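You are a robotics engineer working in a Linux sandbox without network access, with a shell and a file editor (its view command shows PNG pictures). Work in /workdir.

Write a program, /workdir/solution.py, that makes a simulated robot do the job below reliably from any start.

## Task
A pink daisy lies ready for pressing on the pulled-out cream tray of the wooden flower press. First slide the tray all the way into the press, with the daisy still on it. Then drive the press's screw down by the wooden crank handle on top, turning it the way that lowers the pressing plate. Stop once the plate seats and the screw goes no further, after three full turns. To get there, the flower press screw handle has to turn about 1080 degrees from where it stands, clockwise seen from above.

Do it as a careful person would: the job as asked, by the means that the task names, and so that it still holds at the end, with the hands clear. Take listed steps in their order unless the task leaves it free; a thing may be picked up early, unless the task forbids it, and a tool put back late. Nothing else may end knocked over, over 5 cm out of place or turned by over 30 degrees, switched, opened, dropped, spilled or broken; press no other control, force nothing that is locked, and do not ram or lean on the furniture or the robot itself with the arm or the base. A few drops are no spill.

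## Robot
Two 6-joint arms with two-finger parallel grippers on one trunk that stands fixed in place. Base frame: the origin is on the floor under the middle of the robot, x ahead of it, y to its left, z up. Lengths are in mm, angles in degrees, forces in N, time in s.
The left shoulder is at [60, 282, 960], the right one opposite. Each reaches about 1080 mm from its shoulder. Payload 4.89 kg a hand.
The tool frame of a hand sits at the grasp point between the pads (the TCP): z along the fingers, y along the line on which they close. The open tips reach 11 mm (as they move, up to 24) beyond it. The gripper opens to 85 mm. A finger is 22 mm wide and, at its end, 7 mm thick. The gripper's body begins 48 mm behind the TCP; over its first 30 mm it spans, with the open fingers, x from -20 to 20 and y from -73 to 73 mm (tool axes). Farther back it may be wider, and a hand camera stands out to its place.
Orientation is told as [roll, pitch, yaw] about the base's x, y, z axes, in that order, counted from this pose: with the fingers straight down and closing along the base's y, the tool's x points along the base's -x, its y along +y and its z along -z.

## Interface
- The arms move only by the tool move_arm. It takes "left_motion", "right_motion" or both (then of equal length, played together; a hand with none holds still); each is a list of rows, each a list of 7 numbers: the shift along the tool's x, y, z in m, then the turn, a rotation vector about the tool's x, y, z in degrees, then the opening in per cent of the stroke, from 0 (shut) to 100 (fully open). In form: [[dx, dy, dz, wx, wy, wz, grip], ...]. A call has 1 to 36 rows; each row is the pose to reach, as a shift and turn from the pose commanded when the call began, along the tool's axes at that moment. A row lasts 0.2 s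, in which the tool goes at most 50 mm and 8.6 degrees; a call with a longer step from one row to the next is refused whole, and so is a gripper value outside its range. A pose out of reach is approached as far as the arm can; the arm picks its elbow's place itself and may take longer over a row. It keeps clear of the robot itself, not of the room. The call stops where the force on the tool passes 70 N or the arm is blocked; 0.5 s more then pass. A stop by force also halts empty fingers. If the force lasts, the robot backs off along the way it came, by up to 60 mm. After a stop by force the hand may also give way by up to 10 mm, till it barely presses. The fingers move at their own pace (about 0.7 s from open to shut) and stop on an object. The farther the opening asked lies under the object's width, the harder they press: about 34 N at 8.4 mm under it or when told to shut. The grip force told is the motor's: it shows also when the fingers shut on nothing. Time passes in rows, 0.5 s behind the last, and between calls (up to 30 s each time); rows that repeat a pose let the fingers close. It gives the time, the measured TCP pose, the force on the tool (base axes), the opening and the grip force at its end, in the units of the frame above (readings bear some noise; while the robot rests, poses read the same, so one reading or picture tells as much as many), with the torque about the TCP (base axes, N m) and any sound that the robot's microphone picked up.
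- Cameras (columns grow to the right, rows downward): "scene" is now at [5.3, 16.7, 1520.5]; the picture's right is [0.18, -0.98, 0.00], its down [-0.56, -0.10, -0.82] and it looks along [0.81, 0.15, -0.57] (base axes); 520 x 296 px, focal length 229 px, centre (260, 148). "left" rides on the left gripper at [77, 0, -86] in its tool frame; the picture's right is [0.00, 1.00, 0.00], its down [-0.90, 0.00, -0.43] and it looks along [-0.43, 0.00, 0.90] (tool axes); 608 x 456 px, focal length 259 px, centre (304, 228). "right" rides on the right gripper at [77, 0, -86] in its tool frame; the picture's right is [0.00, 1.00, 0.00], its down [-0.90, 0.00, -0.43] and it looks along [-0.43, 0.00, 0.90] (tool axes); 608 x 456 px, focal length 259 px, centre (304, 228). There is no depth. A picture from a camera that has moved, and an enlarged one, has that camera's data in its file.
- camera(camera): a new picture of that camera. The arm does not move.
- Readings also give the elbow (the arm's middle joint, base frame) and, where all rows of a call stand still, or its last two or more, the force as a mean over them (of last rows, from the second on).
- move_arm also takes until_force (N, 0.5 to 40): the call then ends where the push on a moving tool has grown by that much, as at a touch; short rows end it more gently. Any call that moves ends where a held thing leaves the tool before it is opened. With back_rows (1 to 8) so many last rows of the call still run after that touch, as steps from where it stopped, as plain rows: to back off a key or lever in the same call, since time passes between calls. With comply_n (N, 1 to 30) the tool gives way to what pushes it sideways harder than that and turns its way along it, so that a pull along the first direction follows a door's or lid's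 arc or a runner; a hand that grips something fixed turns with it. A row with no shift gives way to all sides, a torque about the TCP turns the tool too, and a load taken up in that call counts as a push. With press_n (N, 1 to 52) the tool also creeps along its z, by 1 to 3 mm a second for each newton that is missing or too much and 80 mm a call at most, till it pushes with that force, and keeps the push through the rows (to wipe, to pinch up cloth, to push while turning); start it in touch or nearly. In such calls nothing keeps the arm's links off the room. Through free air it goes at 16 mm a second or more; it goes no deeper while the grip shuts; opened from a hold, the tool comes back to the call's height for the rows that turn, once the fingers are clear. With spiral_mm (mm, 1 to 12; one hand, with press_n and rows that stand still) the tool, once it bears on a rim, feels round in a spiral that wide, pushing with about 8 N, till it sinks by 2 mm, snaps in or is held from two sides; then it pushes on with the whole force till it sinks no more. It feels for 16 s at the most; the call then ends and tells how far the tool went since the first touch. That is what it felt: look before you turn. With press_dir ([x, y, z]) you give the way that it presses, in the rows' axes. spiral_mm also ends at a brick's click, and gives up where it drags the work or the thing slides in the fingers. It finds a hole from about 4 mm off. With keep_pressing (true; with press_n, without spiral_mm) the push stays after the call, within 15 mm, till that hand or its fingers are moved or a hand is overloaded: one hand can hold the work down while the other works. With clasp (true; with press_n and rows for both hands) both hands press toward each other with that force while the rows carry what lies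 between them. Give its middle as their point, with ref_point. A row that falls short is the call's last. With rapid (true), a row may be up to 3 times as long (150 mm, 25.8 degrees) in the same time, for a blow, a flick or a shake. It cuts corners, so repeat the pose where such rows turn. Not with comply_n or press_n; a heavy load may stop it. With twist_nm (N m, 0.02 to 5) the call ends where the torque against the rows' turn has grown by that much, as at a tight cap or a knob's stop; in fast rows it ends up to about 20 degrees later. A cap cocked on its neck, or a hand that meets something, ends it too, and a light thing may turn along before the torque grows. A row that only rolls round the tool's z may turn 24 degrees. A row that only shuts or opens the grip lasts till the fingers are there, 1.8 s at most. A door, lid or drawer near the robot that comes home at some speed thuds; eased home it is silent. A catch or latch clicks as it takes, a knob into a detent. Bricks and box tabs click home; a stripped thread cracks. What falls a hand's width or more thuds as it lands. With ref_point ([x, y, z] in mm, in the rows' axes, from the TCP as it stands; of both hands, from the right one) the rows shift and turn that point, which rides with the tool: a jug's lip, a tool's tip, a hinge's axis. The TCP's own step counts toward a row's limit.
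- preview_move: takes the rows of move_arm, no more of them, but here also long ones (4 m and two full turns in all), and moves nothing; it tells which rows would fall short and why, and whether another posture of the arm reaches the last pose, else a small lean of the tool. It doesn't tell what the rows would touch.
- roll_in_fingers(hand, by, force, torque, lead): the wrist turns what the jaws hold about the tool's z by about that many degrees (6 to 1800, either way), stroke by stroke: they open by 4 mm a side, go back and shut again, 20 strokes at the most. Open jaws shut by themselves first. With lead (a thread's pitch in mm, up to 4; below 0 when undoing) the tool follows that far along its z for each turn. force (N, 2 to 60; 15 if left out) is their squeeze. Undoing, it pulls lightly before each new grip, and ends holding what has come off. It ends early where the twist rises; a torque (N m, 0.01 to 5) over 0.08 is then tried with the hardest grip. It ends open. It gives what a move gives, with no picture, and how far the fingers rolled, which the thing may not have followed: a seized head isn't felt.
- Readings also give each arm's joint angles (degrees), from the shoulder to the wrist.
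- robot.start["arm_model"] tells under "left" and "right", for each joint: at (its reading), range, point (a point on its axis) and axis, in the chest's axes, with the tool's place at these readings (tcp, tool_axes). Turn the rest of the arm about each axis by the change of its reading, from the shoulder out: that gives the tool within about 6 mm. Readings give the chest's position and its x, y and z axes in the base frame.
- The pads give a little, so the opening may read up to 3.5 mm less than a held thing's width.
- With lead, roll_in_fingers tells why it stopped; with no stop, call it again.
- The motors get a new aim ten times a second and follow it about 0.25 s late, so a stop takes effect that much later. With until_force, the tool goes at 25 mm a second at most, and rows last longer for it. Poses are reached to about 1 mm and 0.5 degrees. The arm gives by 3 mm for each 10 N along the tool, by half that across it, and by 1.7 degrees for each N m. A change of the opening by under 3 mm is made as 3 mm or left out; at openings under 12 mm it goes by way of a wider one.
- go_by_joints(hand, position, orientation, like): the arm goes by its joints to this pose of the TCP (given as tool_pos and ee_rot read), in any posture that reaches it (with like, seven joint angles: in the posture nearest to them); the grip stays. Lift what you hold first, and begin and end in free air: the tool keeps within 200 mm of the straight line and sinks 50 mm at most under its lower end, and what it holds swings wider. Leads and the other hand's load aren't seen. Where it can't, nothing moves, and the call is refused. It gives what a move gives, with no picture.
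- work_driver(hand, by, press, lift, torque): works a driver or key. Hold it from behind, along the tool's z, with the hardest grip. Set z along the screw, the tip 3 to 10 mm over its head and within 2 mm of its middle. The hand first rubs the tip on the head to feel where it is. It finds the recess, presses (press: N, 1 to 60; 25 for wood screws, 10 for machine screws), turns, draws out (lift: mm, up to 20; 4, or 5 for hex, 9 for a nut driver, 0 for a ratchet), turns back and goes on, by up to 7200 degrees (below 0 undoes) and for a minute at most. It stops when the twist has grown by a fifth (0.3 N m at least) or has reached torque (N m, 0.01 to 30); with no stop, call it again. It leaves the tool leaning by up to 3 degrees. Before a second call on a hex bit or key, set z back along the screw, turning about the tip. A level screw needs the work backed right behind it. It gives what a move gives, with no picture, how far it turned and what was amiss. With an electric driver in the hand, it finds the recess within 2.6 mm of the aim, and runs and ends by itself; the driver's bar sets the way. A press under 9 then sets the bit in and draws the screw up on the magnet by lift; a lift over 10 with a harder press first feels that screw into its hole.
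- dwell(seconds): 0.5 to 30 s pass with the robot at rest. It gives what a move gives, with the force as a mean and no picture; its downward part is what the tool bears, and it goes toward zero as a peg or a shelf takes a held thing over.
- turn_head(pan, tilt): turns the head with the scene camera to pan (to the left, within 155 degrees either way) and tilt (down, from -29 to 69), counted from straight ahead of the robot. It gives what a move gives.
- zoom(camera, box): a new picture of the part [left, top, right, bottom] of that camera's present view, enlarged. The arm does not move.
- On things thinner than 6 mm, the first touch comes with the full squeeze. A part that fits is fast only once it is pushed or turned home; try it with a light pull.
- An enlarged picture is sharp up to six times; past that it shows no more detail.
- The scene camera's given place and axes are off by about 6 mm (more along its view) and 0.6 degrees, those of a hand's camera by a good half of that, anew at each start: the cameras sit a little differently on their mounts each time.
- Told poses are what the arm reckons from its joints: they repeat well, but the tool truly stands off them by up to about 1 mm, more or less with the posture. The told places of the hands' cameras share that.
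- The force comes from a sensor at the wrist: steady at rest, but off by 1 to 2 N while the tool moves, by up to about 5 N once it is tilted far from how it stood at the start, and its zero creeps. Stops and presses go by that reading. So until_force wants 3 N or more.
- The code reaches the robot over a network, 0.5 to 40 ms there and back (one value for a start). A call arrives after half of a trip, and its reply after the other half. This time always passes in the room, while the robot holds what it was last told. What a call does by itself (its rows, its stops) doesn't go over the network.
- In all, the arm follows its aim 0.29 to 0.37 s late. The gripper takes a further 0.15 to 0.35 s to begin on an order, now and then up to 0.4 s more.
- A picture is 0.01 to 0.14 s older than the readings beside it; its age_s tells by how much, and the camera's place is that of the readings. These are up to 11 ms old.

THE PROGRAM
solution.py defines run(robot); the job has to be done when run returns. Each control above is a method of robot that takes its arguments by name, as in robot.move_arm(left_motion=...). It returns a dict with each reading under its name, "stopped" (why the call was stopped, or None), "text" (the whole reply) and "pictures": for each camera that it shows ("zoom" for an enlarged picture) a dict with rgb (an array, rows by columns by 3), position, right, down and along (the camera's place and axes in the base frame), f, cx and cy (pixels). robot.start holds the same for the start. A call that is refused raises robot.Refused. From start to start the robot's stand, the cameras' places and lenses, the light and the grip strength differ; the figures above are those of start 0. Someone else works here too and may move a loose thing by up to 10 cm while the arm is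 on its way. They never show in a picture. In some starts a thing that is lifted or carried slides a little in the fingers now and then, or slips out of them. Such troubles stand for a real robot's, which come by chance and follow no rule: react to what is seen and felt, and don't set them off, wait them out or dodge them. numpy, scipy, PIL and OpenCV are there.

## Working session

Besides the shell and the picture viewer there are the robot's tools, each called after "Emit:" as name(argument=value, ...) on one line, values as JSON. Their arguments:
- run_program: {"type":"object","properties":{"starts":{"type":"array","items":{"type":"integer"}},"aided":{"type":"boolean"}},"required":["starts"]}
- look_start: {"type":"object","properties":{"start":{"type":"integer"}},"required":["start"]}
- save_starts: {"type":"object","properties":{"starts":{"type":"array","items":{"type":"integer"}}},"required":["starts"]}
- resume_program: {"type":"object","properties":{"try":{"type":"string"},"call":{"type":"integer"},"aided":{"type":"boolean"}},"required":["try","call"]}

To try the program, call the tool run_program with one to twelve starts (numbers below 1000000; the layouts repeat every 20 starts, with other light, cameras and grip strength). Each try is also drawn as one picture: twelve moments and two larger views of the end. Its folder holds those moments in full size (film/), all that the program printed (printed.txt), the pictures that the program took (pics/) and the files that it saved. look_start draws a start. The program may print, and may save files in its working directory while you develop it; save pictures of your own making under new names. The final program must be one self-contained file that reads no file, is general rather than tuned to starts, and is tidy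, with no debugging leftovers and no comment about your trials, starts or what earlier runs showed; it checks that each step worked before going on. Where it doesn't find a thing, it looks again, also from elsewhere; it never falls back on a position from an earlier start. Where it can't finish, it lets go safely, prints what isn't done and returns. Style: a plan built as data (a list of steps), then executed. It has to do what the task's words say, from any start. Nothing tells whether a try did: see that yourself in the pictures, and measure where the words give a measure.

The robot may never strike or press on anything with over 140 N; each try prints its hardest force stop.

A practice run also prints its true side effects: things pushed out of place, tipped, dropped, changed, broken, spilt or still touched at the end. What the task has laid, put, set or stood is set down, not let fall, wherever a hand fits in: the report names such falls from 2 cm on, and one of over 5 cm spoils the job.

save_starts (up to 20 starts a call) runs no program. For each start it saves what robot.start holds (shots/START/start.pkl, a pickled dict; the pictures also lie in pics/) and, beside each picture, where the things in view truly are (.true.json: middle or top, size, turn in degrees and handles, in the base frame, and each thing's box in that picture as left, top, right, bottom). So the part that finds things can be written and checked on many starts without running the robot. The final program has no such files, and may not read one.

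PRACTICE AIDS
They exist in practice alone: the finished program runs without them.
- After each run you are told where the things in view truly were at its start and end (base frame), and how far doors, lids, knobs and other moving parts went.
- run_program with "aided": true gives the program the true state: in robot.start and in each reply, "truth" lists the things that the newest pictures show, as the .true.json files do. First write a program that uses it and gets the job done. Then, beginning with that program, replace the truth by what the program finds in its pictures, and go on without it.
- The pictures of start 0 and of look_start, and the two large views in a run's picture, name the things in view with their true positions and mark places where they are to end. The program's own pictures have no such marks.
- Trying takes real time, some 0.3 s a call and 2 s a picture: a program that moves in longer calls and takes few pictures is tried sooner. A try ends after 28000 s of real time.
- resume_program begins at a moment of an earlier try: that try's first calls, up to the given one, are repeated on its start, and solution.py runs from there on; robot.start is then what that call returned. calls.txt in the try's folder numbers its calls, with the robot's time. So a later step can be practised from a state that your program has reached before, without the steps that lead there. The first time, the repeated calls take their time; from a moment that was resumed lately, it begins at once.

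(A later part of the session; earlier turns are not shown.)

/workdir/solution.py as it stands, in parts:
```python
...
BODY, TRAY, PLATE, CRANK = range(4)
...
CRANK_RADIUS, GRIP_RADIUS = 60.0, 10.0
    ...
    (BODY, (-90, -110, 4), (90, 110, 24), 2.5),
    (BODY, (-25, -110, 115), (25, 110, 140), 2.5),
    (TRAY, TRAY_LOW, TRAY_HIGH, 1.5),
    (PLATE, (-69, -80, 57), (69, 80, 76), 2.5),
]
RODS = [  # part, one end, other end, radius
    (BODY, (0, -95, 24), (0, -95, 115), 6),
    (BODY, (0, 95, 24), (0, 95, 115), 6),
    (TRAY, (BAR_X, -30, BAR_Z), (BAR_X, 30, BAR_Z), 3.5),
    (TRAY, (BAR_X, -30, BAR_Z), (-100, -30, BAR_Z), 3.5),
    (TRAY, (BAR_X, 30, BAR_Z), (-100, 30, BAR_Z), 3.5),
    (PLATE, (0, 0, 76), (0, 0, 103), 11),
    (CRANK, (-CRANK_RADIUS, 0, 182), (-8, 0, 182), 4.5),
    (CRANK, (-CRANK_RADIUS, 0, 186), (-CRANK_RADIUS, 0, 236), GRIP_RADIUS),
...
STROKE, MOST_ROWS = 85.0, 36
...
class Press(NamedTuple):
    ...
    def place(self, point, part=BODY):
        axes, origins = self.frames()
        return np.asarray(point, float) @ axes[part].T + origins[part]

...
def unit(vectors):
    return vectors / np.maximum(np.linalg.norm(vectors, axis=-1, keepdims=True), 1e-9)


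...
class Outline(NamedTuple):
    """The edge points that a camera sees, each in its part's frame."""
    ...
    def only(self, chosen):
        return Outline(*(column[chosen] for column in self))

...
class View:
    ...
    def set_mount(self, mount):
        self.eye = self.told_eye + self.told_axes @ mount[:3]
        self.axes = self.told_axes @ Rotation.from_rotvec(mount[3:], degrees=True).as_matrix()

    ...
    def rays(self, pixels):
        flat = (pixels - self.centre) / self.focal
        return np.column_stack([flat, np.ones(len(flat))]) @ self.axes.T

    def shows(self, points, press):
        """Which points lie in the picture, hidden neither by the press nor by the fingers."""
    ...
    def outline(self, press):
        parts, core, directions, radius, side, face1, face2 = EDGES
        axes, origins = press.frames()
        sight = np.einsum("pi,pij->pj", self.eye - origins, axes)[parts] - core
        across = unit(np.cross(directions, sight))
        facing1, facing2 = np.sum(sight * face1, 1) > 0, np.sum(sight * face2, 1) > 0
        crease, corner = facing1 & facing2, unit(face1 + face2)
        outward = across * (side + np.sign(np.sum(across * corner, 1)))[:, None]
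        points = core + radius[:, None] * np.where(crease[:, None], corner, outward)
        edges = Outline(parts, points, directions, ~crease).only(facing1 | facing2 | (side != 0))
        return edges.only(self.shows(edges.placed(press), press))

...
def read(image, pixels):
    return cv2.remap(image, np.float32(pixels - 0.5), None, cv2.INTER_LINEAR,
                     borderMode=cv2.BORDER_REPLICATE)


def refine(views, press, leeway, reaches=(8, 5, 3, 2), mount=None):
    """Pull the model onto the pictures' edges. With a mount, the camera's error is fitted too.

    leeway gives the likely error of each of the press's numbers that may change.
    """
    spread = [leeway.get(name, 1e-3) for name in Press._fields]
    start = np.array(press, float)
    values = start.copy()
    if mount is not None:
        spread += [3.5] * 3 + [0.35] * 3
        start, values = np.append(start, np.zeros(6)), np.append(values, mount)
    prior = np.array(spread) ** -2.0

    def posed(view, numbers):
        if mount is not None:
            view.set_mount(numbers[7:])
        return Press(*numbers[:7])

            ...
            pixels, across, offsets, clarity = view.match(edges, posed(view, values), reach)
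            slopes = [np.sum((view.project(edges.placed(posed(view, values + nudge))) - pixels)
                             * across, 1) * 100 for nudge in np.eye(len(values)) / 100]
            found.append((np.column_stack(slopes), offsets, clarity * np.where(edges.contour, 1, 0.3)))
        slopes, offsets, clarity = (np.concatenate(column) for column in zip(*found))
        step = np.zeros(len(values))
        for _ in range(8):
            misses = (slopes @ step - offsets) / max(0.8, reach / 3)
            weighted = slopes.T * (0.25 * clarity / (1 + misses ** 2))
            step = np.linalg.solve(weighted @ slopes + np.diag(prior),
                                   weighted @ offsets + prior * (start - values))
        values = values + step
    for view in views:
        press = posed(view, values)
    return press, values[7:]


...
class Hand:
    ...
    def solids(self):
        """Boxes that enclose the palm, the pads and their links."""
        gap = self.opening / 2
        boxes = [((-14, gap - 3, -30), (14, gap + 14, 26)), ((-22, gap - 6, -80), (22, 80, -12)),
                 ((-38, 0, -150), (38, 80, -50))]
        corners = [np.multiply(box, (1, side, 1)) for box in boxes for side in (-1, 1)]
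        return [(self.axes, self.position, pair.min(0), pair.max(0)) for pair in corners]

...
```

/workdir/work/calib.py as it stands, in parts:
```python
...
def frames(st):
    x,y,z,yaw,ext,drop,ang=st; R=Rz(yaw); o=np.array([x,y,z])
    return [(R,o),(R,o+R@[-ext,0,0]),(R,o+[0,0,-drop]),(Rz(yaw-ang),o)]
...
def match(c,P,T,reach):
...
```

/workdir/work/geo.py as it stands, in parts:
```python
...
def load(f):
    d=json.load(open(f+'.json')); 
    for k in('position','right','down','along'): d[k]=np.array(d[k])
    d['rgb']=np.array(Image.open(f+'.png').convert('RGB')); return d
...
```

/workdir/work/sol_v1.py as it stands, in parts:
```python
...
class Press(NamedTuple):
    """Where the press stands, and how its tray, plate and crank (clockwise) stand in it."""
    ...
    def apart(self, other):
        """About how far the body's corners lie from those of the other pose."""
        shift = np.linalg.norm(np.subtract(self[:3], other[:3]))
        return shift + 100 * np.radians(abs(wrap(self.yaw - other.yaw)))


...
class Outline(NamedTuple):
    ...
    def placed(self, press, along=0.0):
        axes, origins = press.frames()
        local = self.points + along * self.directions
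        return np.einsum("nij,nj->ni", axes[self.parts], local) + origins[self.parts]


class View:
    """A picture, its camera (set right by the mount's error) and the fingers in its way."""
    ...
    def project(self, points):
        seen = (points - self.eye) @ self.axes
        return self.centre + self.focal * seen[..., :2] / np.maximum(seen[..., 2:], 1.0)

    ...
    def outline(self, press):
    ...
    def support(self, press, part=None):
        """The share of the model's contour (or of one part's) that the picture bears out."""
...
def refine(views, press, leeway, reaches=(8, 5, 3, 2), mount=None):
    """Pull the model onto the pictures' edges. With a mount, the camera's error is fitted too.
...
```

View /workdir/work/m.png

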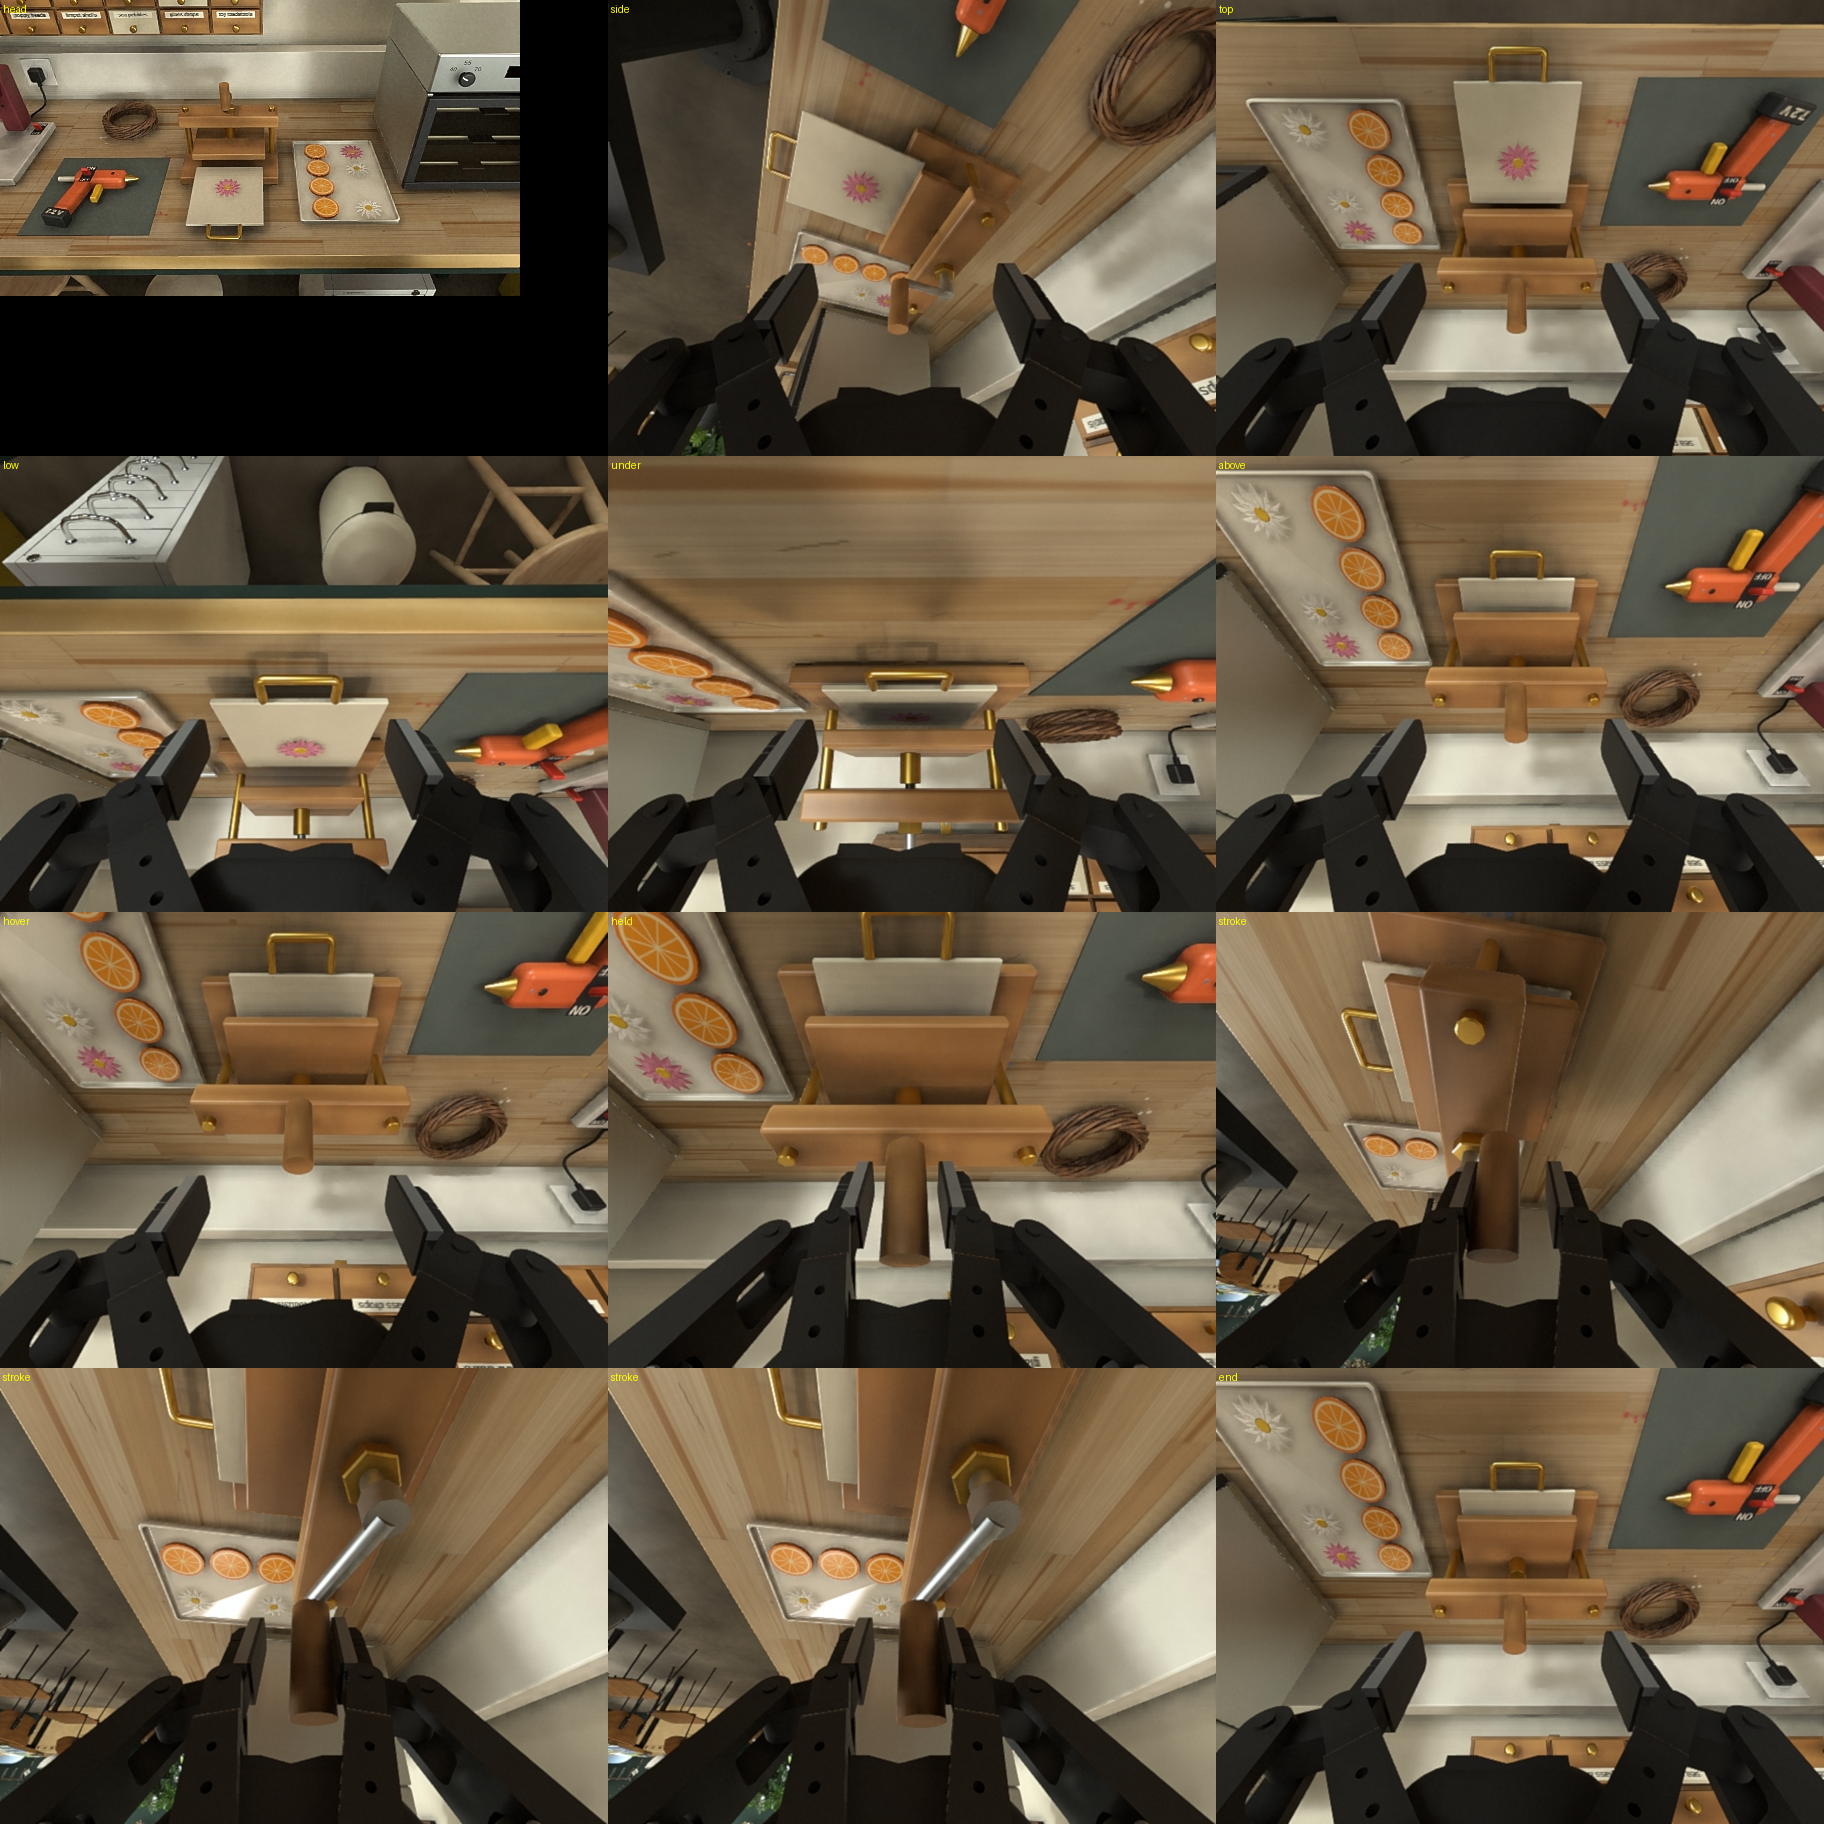

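```bash
cd /workdir && cp work/sol_v1.py work/sol.py && cat > work/ds.py <<'EOF'
import sys,pickle,glob,time,numpy as np,cv2
sys.path[:0]=['/workdir/work']
import sol as S
from PIL import Image, ImageDraw
class FH(S.Hand):
    def __init__(s,e,mount=None):
        s.position,s.axes,s.opening=e['pos'],e['axes'],e['opening']; s.mount=np.zeros(6) if mount is None else mount
def sets():
    return {f.split('/')[-2]:pickle.load(open(f,'rb')) for f in sorted(glob.glob('/workdir/runs/*/data.pkl'))}
def view(e,mount=None):
    return S.View(e['pic'],None if e['tag']=='head' else FH(e,mount))
def draw(v,press,scale=2,label=''):
    im=Image.fromarray(np.uint8(v.rgb)).resize(tuple(v.size*scale),Image.BICUBIC); d=ImageDraw.Draw(im)
    ed=v.outline(press); px=v.project(ed.placed(press))*scale
    for p,c in zip(px,ed.contour): d.ellipse([p[0]-1,p[1]-1,p[0]+1,p[1]+1],fill='lime' if c else 'cyan')
    d.text((3,3),label,fill='yellow')
    return im
def mont(ims,cols,out='/workdir/work/m.png'):
    w=max(i.width for i in ims); h=max(i.height for i in ims)
    M=Image.new('RGB',(w*cols,h*((len(ims)+cols-1)//cols)))
    for k,i in enumerate(ims): M.paste(i,((k%cols)*w,(k//cols)*h))
    M.save(out)
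EOF
cat > work/t2.py <<'EOF'
from ds import *
np.set_printoptions(suppress=True,linewidth=200)
for n,d in sets().items():
    tr=S.Press(*d[1]['press'])
    vs=[view(e) for e in d[1:4]]
    g=tr._replace(x=tr.x+3,y=tr.y-3,z=tr.z+3)
    p,m=S.refine(vs,g,dict(x=20,y=20,z=20,yaw=4,out=3),(8,6,4,3,2,2),np.zeros(6))
    print(n,'err',np.round(np.subtract(p,tr),1),'mount',m.round(2))
    out=[]
    for e in d:
        v=view(e,m); t=S.Press(*e['press'])
        q=S.refine([v],t,dict(x=10,y=10,z=10,yaw=4,out=3) if e['tag']!='head' else dict(x=20,y=20,z=20,yaw=8))[0]
        out.append(f"{e['tag']}:{v.support(q):.2f}/{q.apart(t):.1f}")
    print('   ',' '.join(out))
EOF
cd work && time python3 t2.py
```

```text
007_start2 err [-1.8  0.4  0.5 -0.1  0.1  0.   0. ] mount [-1.95 -2.65 -6.59 -0.29 -0.1  -0.06]
    head:0.97/10.1 side:0.94/2.0 top:0.95/2.0 low:0.97/4.0 under:0.92/2.8 above:0.95/1.7 hover:0.94/1.7 held:0.88/2.6 stroke:0.87/2.7 stroke:0.89/2.9 stroke:0.87/3.1 stroke:0.87/2.4 end:0.94/2.1
007_start3 err [0.3 0.2 3.6 0.  0.3 0.  0. ] mount [ 0.95  0.86 -4.93 -0.73  0.09  0.13]
    head:0.98/7.2 side:0.95/3.6 top:0.96/3.4 low:0.97/5.9 under:0.88/3.1 above:0.96/2.6 hover:0.92/1.4 held:0.87/1.1 stroke:0.89/1.8 stroke:0.91/3.4 stroke:0.86/2.4 stroke:0.88/1.4 end:0.94/2.3
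007_start4 err [ 0.3  1.1 -1.8 -0.   0.6 -0.   0. ] mount [-2.08 -4.43 -4.61 -0.07  0.06 -0.07]
    head:0.96/6.6 side:0.95/2.1 top:0.96/2.7 low:0.97/2.3 under:0.92/3.9 above:0.96/2.1 hover:0.95/2.7 held:0.91/3.4 stroke:0.93/3.8 stroke:0.86/3.9 stroke:0.85/3.6 stroke:0.88/3.6 end:0.96/2.8
007_start5 err [ 0.1 -0.   2.4  0.1 -0.7  0.  -0. ] mount [ 2.64 -0.7  -5.12 -0.69  0.07  0.04]
    head:0.96/1.1 side:0.92/2.4 top:0.95/1.8 low:0.96/4.9 under:0.82/1.7 above:0.95/1.2 hover:0.92/0.5 held:0.87/1.9 stroke:0.91/2.3 stroke:0.87/1.9 stroke:0.83/1.5 stroke:0.88/0.9 end:0.95/1.3
007_start6 err [-0.1  0.4  1.2 -0.1  0.4 -0.   0. ] mount [ 5.97 -0.77 -0.55  0.1   0.12 -0.34]
    head:0.96/12.4 side:0.91/2.1 top:0.92/1.4 low:0.97/2.1 under:0.94/0.7 above:0.94/1.2 hover:0.93/1.2 held:0.87/0.4 stroke:0.90/0.7 stroke:0.85/2.0 stroke:0.79/1.4 stroke:0.86/0.6 end:0.95/0.9
007_start7 err [-1.4 -0.1  4.5  0.   0.  -0.  -0. ] mount [ 2.38 -1.86 -5.91 -0.63  0.07  0.01]
    head:0.96/9.3 side:0.92/4.9 top:0.93/4.2 low:0.94/8.2 under:0.84/4.3 above:0.94/4.0 hover:0.91/3.4 held:0.87/2.5 stroke:0.87/1.7 stroke:0.85/1.8 stroke:0.86/2.7 stroke:0.86/3.2 end:0.94/3.6
real	0m4.117s
user	0m3.895s
sys	0m0.266s
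```

```bash
cd /workdir/work && cat > t3.py <<'EOF'
from ds import *
np.set_printoptions(suppress=True,linewidth=200)
from scipy.optimize import least_squares
# fit mount (+focal, +distortion) with the true press pose on all views of a start
for n,d in sets().items():
    es=[e for e in d if e['tag']!='head']
    vs=[view(e) for e in es]; ps=[S.Press(*e['press']) for e in es]
    f0=vs[0].focal
    for mode in ('mount','mount+f','mount+f+k'):
        x=np.zeros(8)
        def proj(v,P,x):
            v.set_mount(x[:6]); v.focal=f0*(1+x[6]/100)
            px=v.project(P); r=(px-v.centre)/f0
            return v.centre+(px-v.centre)*(1+x[7]/100*np.sum(r*r,1,keepdims=True))
        for reach in (8,5,3,2,2):
            obs=[]
            for v,p in zip(vs,ps):
                v.set_mount(x[:6]); v.focal=f0*(1+x[6]/100)
                ed=v.outline(p); ed=ed.only(ed.contour)
                px,ac,off,cl=v.match(ed,p,reach)
                obs.append((v,ed.placed(p),px+ac*off[:,None],ac,cl))
            def res(x):
                r=[np.sum((proj(v,P,x)-t)*ac,1)*np.sqrt(cl) for v,P,t,ac,cl in obs]
                return np.concatenate(r+[[x[6]*(1e3 if mode=='mount' else 0.1),x[7]*(0.1 if 'k' in mode else 1e3)]])
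            x=least_squares(res,x,loss='cauchy',f_scale=max(.7,reach/3)).x
        print(n,mode,x.round(2),'f',round(f0,1),'mad',np.median(np.abs(res(x))).round(3))
EOF
time python3 t3.py
```

```text
007_start2 mount [-1.76  1.49 -5.37  0.16 -0.18 -0.1   0.   -0.  ] f 259.2 mad 0.494
007_start2 mount+f [-1.76  1.49 -5.77  0.16 -0.18 -0.11  0.17 -0.  ] f 259.2 mad 0.489
007_start2 mount+f+k [-1.71  1.4  -5.34  0.15 -0.18 -0.11  0.07 -0.12] f 259.2 mad 0.494
007_start3 mount [ 0.27  2.67 -2.41 -0.14  0.17  0.18 -0.   -0.  ] f 259.2 mad 0.397
007_start3 mount+f [ 0.22  2.62 -1.35 -0.15  0.17  0.18 -0.39 -0.  ] f 259.2 mad 0.404
007_start3 mount+f+k [ 0.21  2.45  0.3  -0.18  0.18  0.18 -0.72 -0.91] f 259.2 mad 0.392
007_start4 mount [-3.8  -2.03 -6.06  0.04  0.16 -0.04 -0.    0.  ] f 259.2 mad 0.419
007_start4 mount+f [-3.73 -2.14 -4.76  0.02  0.15 -0.03 -0.49 -0.  ] f 259.2 mad 0.421
007_start4 mount+f+k [-3.71 -2.14 -4.54  0.02  0.15 -0.03 -0.53 -0.16] f 259.2 mad 0.417
007_start5 mount [ 2.7   3.02 -3.88  0.05  0.08  0.1  -0.   -0.  ] f 259.2 mad 0.438
007_start5 mount+f [ 2.55  2.81 -3.04  0.01  0.11  0.11 -0.36 -0.  ] f 259.2 mad 0.433
007_start5 mount+f+k [ 2.42  2.6  -1.37 -0.03  0.13  0.13 -0.68 -0.91] f 259.2 mad 0.432
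007_start6 mount [ 5.62 -1.39  0.33  0.07  0.13 -0.29 -0.   -0.  ] f 259.2 mad 0.426
007_start6 mount+f [ 5.61 -1.41  0.72  0.07  0.13 -0.29 -0.16 -0.  ] f 259.2 mad 0.427
007_start6 mount+f+k [ 5.27 -1.5   1.34  0.06  0.18 -0.27 -0.29 -0.28] f 259.2 mad 0.437
007_start7 mount [ 2.22  0.51 -1.98 -0.03  0.12  0.08  0.   -0.  ] f 259.2 mad 0.484
007_start7 mount+f [ 2.18  0.48 -2.85 -0.03  0.13  0.08  0.35 -0.  ] f 259.2 mad 0.478
007_start7 mount+f+k [ 2.19  0.42 -2.52 -0.04  0.13  0.08  0.28 -0.18] f 259.2 mad 0.48
real	0m10.361s
user	0m19.014s
sys	0m0.415s
```

```bash
cd /workdir/work && cat > t4.py <<'EOF'
from ds import *
np.set_printoptions(suppress=True,linewidth=200)
# residual per model line, after fitting the mount with the true pose
from scipy.optimize import least_squares
import collections
ims=[]
for n,d in list(sets().items())[3:4]:
    es=[e for e in d if e['tag']!='head']
    m=np.array([2.7,3.02,-3.88,0.05,0.08,0.1])
    for e in es[:4]:
        v=view(e,m); p=S.Press(*e['press'])
        im=draw(v,p,4); c=v.project(p.place((-50-p.out/3,0,60)))*4
        ims.append(im.crop((c[0]-500,c[1]-500,c[0]+500,c[1]+500)))
mont(ims,2)
EOF
python3 t4.py
```

```text
(no output)
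```

View /workdir/work/m.png

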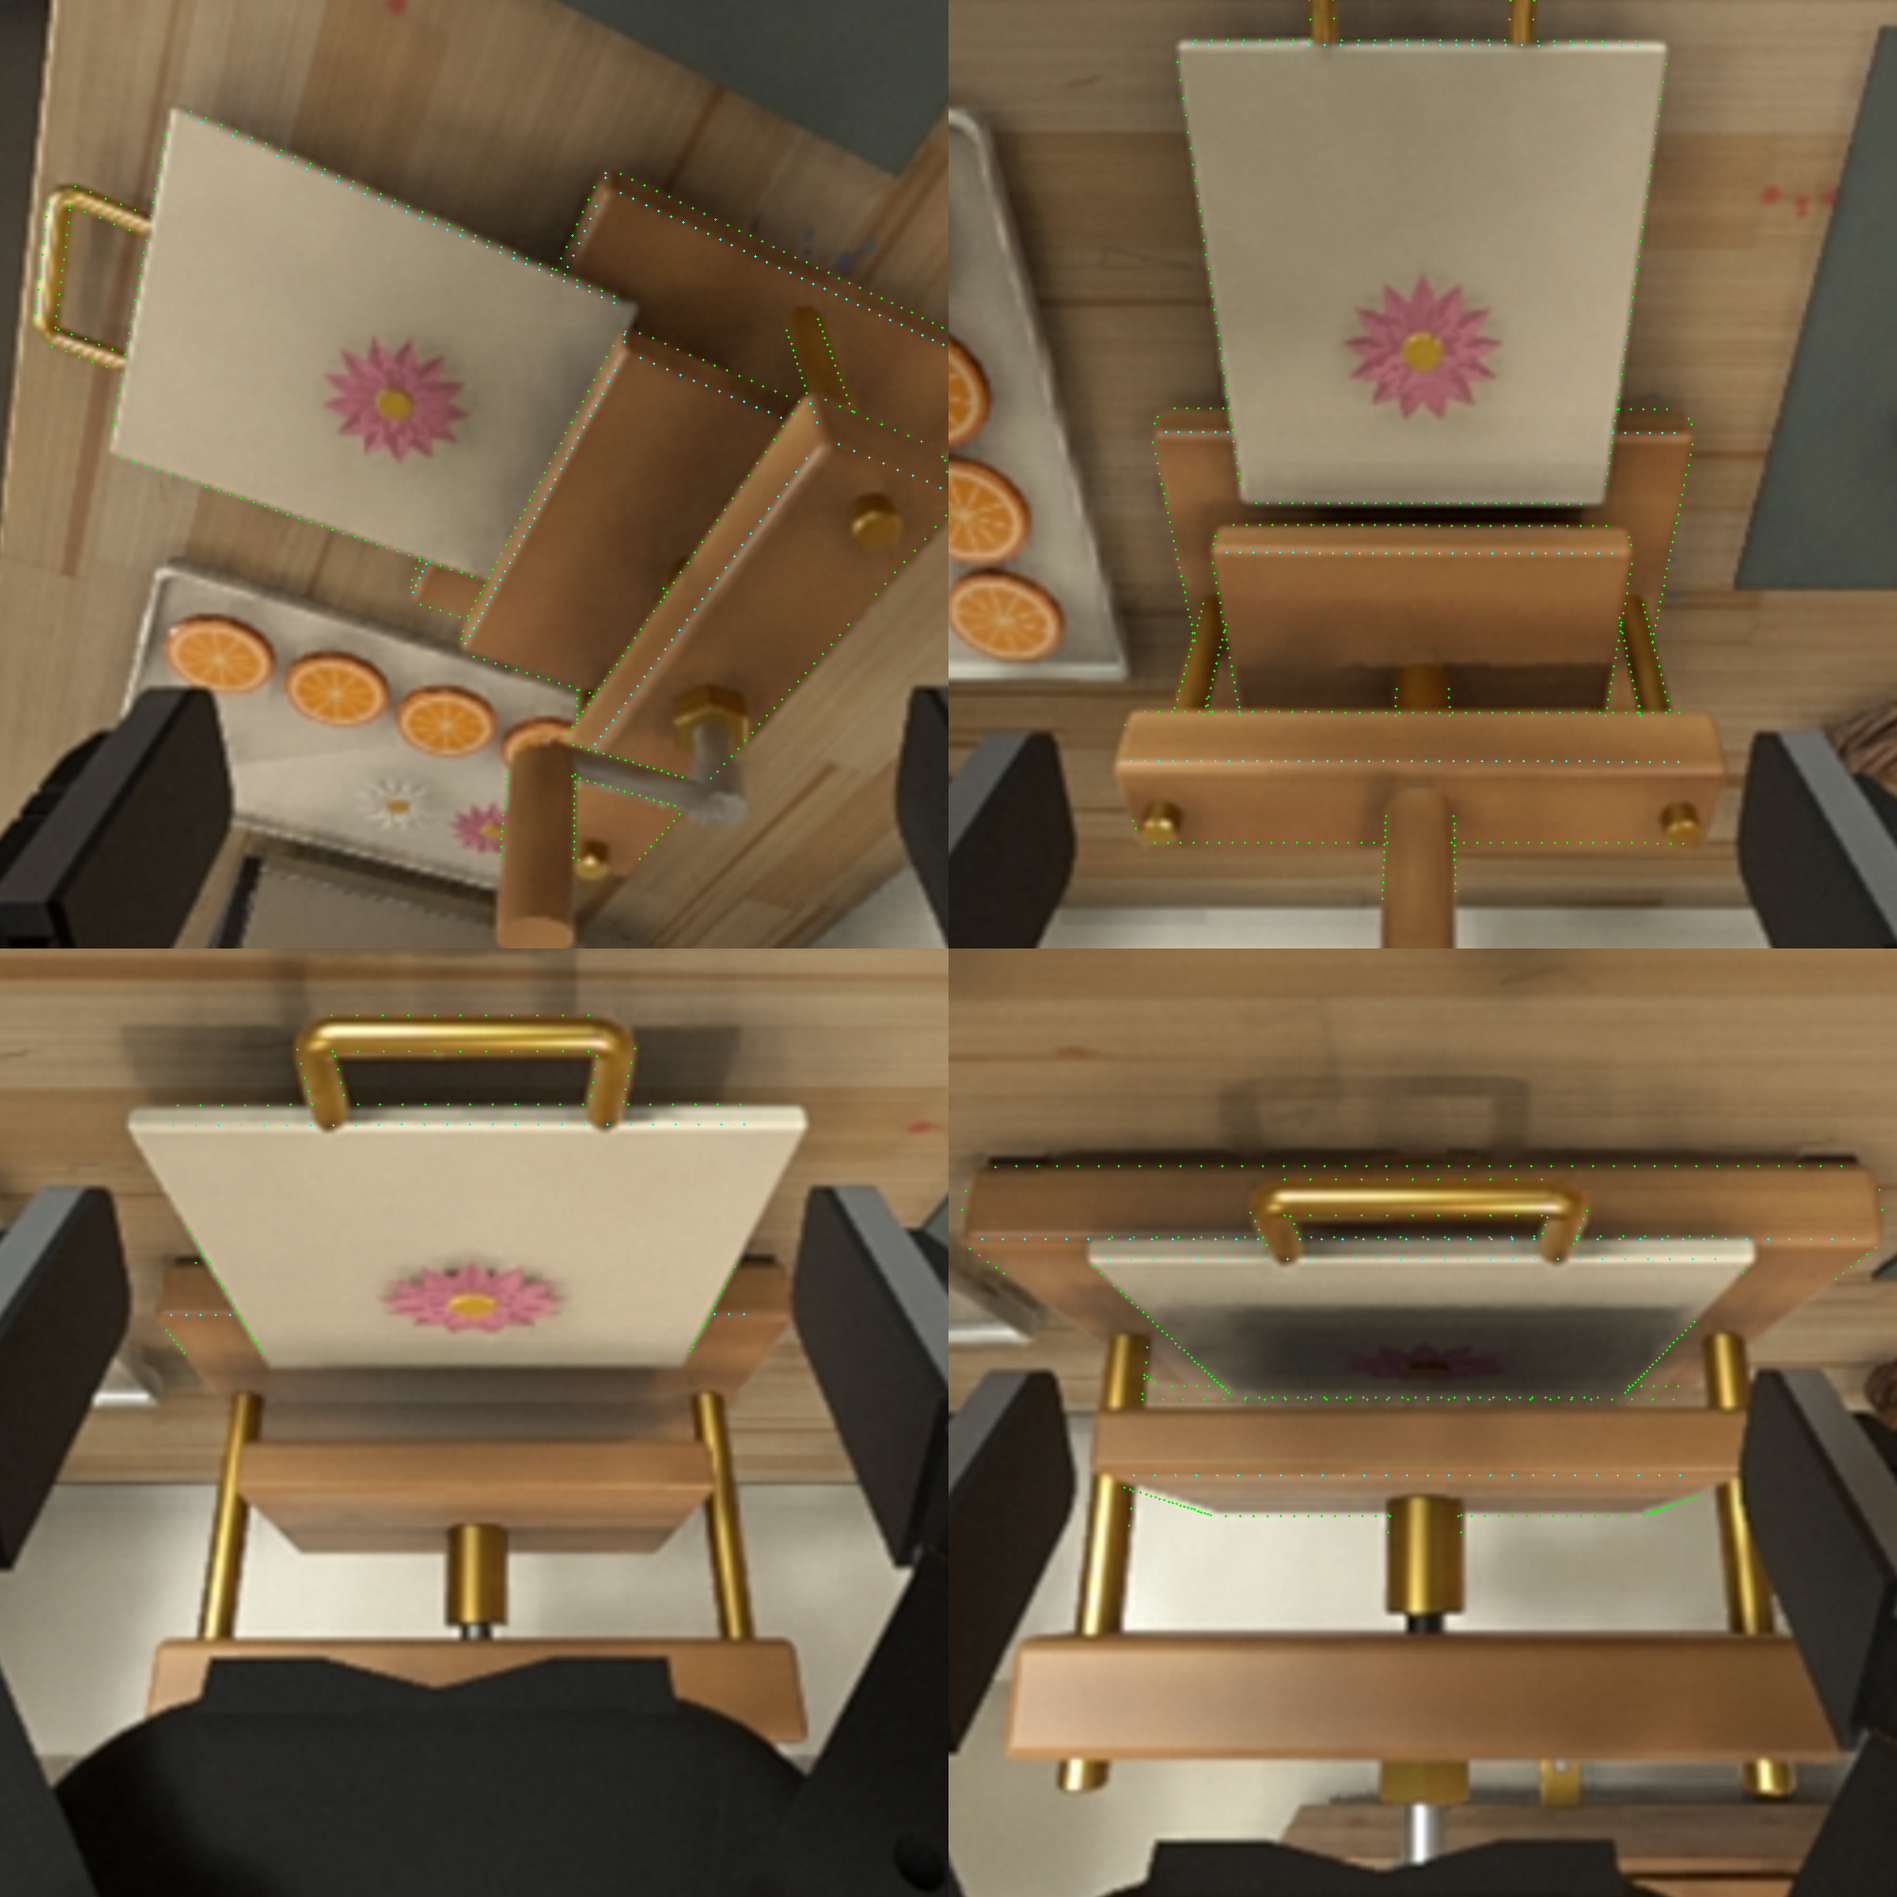

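```bash
cd /workdir/work && python3 - <<'EOF'
import re
s=open('sol.py').read()
s=s.replace('''        boxes = [((-14, gap - 3, -30), (14, gap + 14, 26)), ((-22, gap - 6, -80), (22, 80, -12)),
                 ((-38, 0, -150), (38, 80, -50))]
''','''        tip = 24 - 13 * (self.opening / STROKE) ** 2
        boxes = [((-13, gap - 2, tip - 42), (13, gap + 10, tip + 2)),
                 ((-19, gap - 4, -80), (19, 75, tip - 38)), ((-23, 0, -80), (23, 75, -46))]
''')
open('sol.py','w').write(s)
EOF
cat > t5.py <<'EOF'
from ds import *
ims=[]
for n in ('007_start5','007_start2'):
  d=sets()[n]
  for e in (d[3],d[7],d[9]):
    v=view(e); far=S.Press(0,0,-9000)
    U,V=np.meshgrid(np.arange(608)+.5,np.arange(456)+.5)
    P=v.eye+400*v.rays(np.c_[U.ravel(),V.ravel()])
    sh=v.shows(P,far).reshape(456,608)
    im=v.rgb.copy(); im[~sh]=im[~sh]*0.8+[0,0,50]
    ims.append(Image.fromarray(np.uint8(im)))
mont(ims,3)
EOF
python3 t5.py
```

```text
(no output)
```

View /workdir/work/m.png

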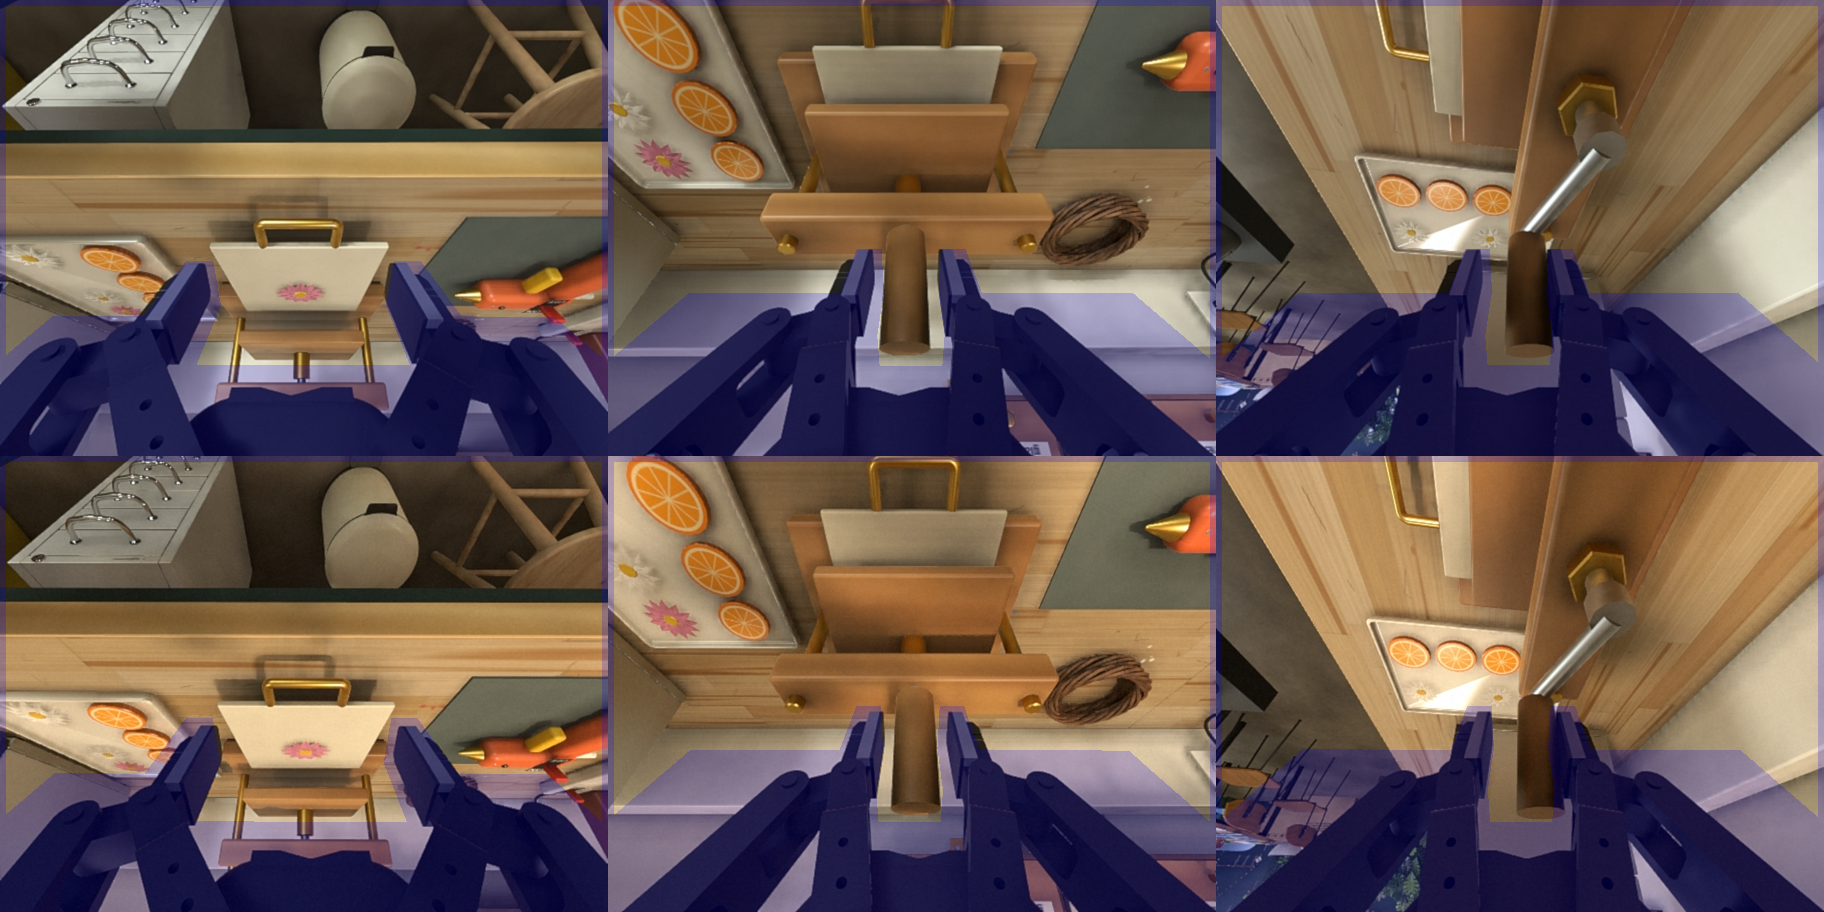

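```bash
cd /workdir/work && cat > calib2.py <<'EOF'
from ds import *
np.set_printoptions(suppress=True,linewidth=200)
from sol import BODY,TRAY,PLATE,CRANK
D=dict(bx=90,by=110,b0=4,b1=24,mx=25,my=110,m0=115,m1=140,t0=-100,t1=70,ty=75,tz0=26,tz1=32,px=69,py=80,p0=57,p1=76,
  post=95,postr=6,barx=-130,barz=29,leg=30,barr=3.5,ramr=11,armz=182,armr=4.5,R=60,gr=10)
names=list(D)
def build(x,counts=None):
    d=dict(zip(names,x)); g=lambda k:d[k]
    B=[(BODY,(-g('bx'),-g('by'),g('b0')),(g('bx'),g('by'),g('b1')),2.5),
       (BODY,(-g('mx'),-g('my'),g('m0')),(g('mx'),g('my'),g('m1')),2.5),
       (TRAY,(g('t0'),-g('ty'),g('tz0')),(g('t1'),g('ty'),g('tz1')),1.5),
       (PLATE,(-g('px'),-g('py'),g('p0')),(g('px'),g('py'),g('p1')),2.5)]
    R=[(BODY,(0,-g('post'),24),(0,-g('post'),115),g('postr')),(BODY,(0,g('post'),24),(0,g('post'),115),g('postr')),
       (TRAY,(g('barx'),-30,g('barz')),(g('barx'),30,g('barz')),g('barr')),
       (TRAY,(-130,-g('leg'),g('barz')),(-100,-g('leg'),g('barz')),g('barr')),(TRAY,(-130,g('leg'),g('barz')),(-100,g('leg'),g('barz')),g('barr')),
       (PLATE,(0,0,76),(0,0,103),g('ramr')),(CRANK,(-60,0,g('armz')),(-8,0,g('armz')),g('armr')),(CRANK,(-g('R'),0,186),(-g('R'),0,236),g('gr'))]
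    from itertools import product
    lines, eye, none = [], np.eye(3), np.zeros(3)
    for part, low, high, radius in B:
        middle, half = np.add(low, high) / 2, np.subtract(high, low) / 2 - radius
        for axis, first, second in product(range(3), (-1, 1), (-1, 1)):
            faces = first * eye[axis - 1], second * eye[axis - 2]
            centre, reach = middle + half * sum(faces), half * eye[axis]
            lines.append((part, centre - reach, centre + reach, radius, 0, *faces))
    for (part, start, end, radius), side in product(R, (-1, 1)):
        lines.append((part, np.array(start, float), np.array(end, float), radius, side, none, none))
    samples=[]; cs=[]
    for k,(part,start,end,*rest) in enumerate(lines):
        L=np.linalg.norm(end-start)
        sh=counts[k] if counts else np.arange(4.0,L-3.0,5/(2 if part==CRANK else 1))/L
        cs.append(sh)
        for s in sh: samples.append((part,start+s*(end-start),(end-start)/L,*rest))
    return [np.array(c) for c in zip(*samples)],cs
def outline(v,press,E):
    parts, core, directions, radius, side, face1, face2 = E
    axes, origins = press.frames()
    sight = np.einsum("pi,pij->pj", v.eye - origins, axes)[parts] - core
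    across = S.unit(np.cross(directions, sight))
    facing1, facing2 = np.sum(sight * face1, 1) > 0, np.sum(sight * face2, 1) > 0
    crease, corner = facing1 & facing2, S.unit(face1 + face2)
    outward = across * (side + np.sign(np.sum(across * corner, 1)))[:, None]
    dirs=np.where(crease[:, None], corner, outward)
    return dirs,~crease,(facing1|facing2|(side!=0))
x0=np.array([D[k] for k in names],float); x=x0.copy(); _,cs=build(x)
data=sets(); keys=list(data); M=np.zeros((len(keys),6)); nd=len(x)
items=[(i,view(e),S.Press(*e['press'])) for i,k in enumerate(keys) for e in data[k] if e['tag']!='head']
for reach in (8,5,4,3,3,2,2):
    E,_=build(x,cs); Es=[build(x+0.01*np.eye(nd)[j],cs)[0] for j in range(nd)]
    J=[];O=[];W=[]
    for i,v,p in items:
        v.set_mount(M[i]); dirs,con,ok=outline(v,p,E)
        mk=lambda E:S.Outline(E[0],E[1]+E[3][:,None]*dirs,E[2],con)
        ed=mk(E); ok&=v.shows(ed.placed(p),p); ed=ed.only(ok)
        px,ac,off,cl=v.match(ed,p,reach)
        Jv=np.zeros((len(px),nd+6*len(keys)))
        for j in range(nd): Jv[:,j]=np.sum((v.project(mk(Es[j]).only(ok).placed(p))-px)*ac,1)*100
        for j in range(6):
            v.set_mount(M[i]+0.01*np.eye(6)[j]); Jv[:,nd+6*i+j]=np.sum((v.project(ed.placed(p))-px)*ac,1)*100
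        J.append(Jv);O.append(off);W.append(cl*np.where(ed.contour,1,.05))
    J,O,W=map(np.concatenate,(J,O,W)); pr=np.r_[np.full(nd,3.),np.tile([3,3,4,.2,.2,.2],len(keys))]**-2
    cur=np.r_[x-x0,M.ravel()]; st=np.zeros(len(pr))
    for _ in range(10):
        w=0.1*W/(1+((J@st-O)/max(.7,reach/3))**2)
        st=np.linalg.solve((J.T*w)@J+np.diag(pr),(J.T*w)@O-pr*cur)
    x+=st[:nd]; M+=st[nd:].reshape(-1,6)
    print(reach,np.median(np.abs(J@st-O)[W>.5]).round(3))
print({k:round(float(a),1) for k,a in zip(names,x)}); print(M.round(2))
EOF
time python3 calib2.py
```

```text
8 0.754
5 0.397
4 0.338
3 0.336
3 0.335
2 0.323
2 0.322
{'bx': 89.5, 'by': 109.7, 'b0': 3.4, 'b1': 23.9, 'mx': 24.8, 'my': 109.4, 'm0': 113.5, 'm1': 141.7, 't0': -100.1, 't1': 70.6, 'ty': 75.1, 'tz0': 26.2, 'tz1': 31.9, 'px': 69.7, 'py': 79.9, 'p0': 58.6, 'p1': 74.4, 'post': 94.9, 'postr': 6.1, 'barx': -130.1, 'barz': 28.8, 'leg': 29.9, 'barr': 3.9, 'ramr': 11.0, 'armz': 184.1, 'armr': 4.2, 'R': 60.0, 'gr': 9.7}
[[-1.04  0.38 -4.79  0.01 -0.29 -0.14]
 [ 0.37  2.38 -2.14 -0.15  0.14  0.16]
 [-3.56 -2.31 -5.74  0.02  0.12 -0.03]
 [ 2.89  2.5  -3.69 -0.01  0.05  0.07]
 [ 5.58 -1.7   0.55  0.03  0.12 -0.28]
 [ 2.5   0.09 -1.64 -0.07  0.08  0.03]]
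real	0m8.530s
user	0m9.166s
sys	0m1.066s
```

```bash
cd /workdir/work && python3 - <<'EOF'
s=open('sol.py').read()
s=s.replace("(BODY, (-25, -110, 115), (25, 110, 140), 2.5)","(BODY, (-25, -110, 114), (25, 110, 142), 2.5)")
s=s.replace("(PLATE, (-69, -80, 57), (69, 80, 76), 2.5)","(PLATE, (-70, -80, 58), (70, 80, 74), 2.5)")
s=s.replace("95, 115), 6)","95, 114), 6)")
s=s.replace("BAR_Z), 3.5)","BAR_Z), 4)")
s=s.replace("(PLATE, (0, 0, 76), (0, 0, 103), 11)","(PLATE, (0, 0, 74), (0, 0, 103), 11)")
s=s.replace("(CRANK, (-CRANK_RADIUS, 0, 182), (-8, 0, 182), 4.5)","(CRANK, (-CRANK_RADIUS, 0, 184), (-8, 0, 184), 4)")
s=s.replace("spread += [3.5] * 3 + [0.35] * 3","spread += [3.0, 3.0, 4.0, 0.2, 0.2, 0.2]")
s=s.replace("weighted = slopes.T * (0.25 * clarity","weighted = slopes.T * (0.1 * clarity")
open('sol.py','w').write(s)
EOF
python3 t2.py
```

```text
007_start2 err [-1.6  0.6 -1.4 -0.1  0.2 -0.   0. ] mount [-1.92 -1.74 -5.17  0.   -0.07 -0.07]
    head:0.98/9.2 side:0.94/2.8 top:0.96/2.6 low:0.98/2.9 under:0.93/2.3 above:0.96/2.6 hover:0.96/2.7 held:0.94/2.4 stroke:0.92/2.3 stroke:0.92/1.9 stroke:0.87/2.3 stroke:0.93/2.5 end:0.96/3.1
007_start3 err [ 0.4  0.4 -0.6  0.1  0.4 -0.   0. ] mount [ 0.88  2.01 -1.61 -0.15  0.1   0.1 ]
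    head:0.98/7.0 side:0.94/1.9 top:0.98/1.5 low:0.97/1.1 under:0.91/0.8 above:0.98/1.6 hover:0.97/1.8 held:0.96/1.7 stroke:0.92/2.2 stroke:0.93/1.4 stroke:0.85/2.6 stroke:0.94/1.5 end:0.96/2.5
007_start4 err [ 0.4  1.  -0.1 -0.1  0.6 -0.   0. ] mount [-1.71 -2.65 -6.01  0.    0.01 -0.01]
    head:0.96/6.7 side:0.96/1.5 top:0.98/1.5 low:0.98/1.1 under:0.95/1.8 above:0.97/1.3 hover:0.97/1.8 held:0.95/1.8 stroke:0.93/2.5 stroke:0.90/2.5 stroke:0.89/2.6 stroke:0.95/1.8 end:0.98/1.6
007_start5 err [ 0.3  0.1 -2.1  0.1 -0.2 -0.  -0. ] mount [ 2.64  0.77 -1.87 -0.06  0.09  0.02]
    head:0.96/1.7 side:0.94/2.6 top:0.98/2.9 low:0.97/2.5 under:0.90/3.0 above:0.97/3.0 hover:0.96/3.2 held:0.97/3.5 stroke:0.94/5.5 stroke:0.87/2.3 stroke:0.83/3.9 stroke:0.94/3.4 end:0.97/3.7
007_start6 err [-0.2 -0.2  1.7 -0.2 -0.1 -0.   0. ] mount [ 5.95 -0.37 -0.82  0.07  0.08 -0.18]
    head:0.97/12.2 side:0.94/1.7 top:0.96/1.8 low:0.97/2.3 under:0.93/2.7 above:0.95/1.0 hover:0.95/1.2 held:0.92/1.3 stroke:0.92/1.0 stroke:0.92/2.5 stroke:0.87/1.5 stroke:0.93/1.2 end:0.96/1.2
007_start7 err [-1.2 -0.2 -1.2  0.   0.1 -0.   0. ] mount [ 2.26 -0.9  -1.69  0.    0.06 -0.  ]
    head:0.97/9.2 side:0.94/2.5 top:0.96/2.1 low:0.96/1.9 under:0.89/1.6 above:0.95/2.1 hover:0.94/2.0 held:0.93/1.8 stroke:0.91/3.2 stroke:0.84/3.4 stroke:0.81/3.1 stroke:0.93/1.6 end:0.95/2.3
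```

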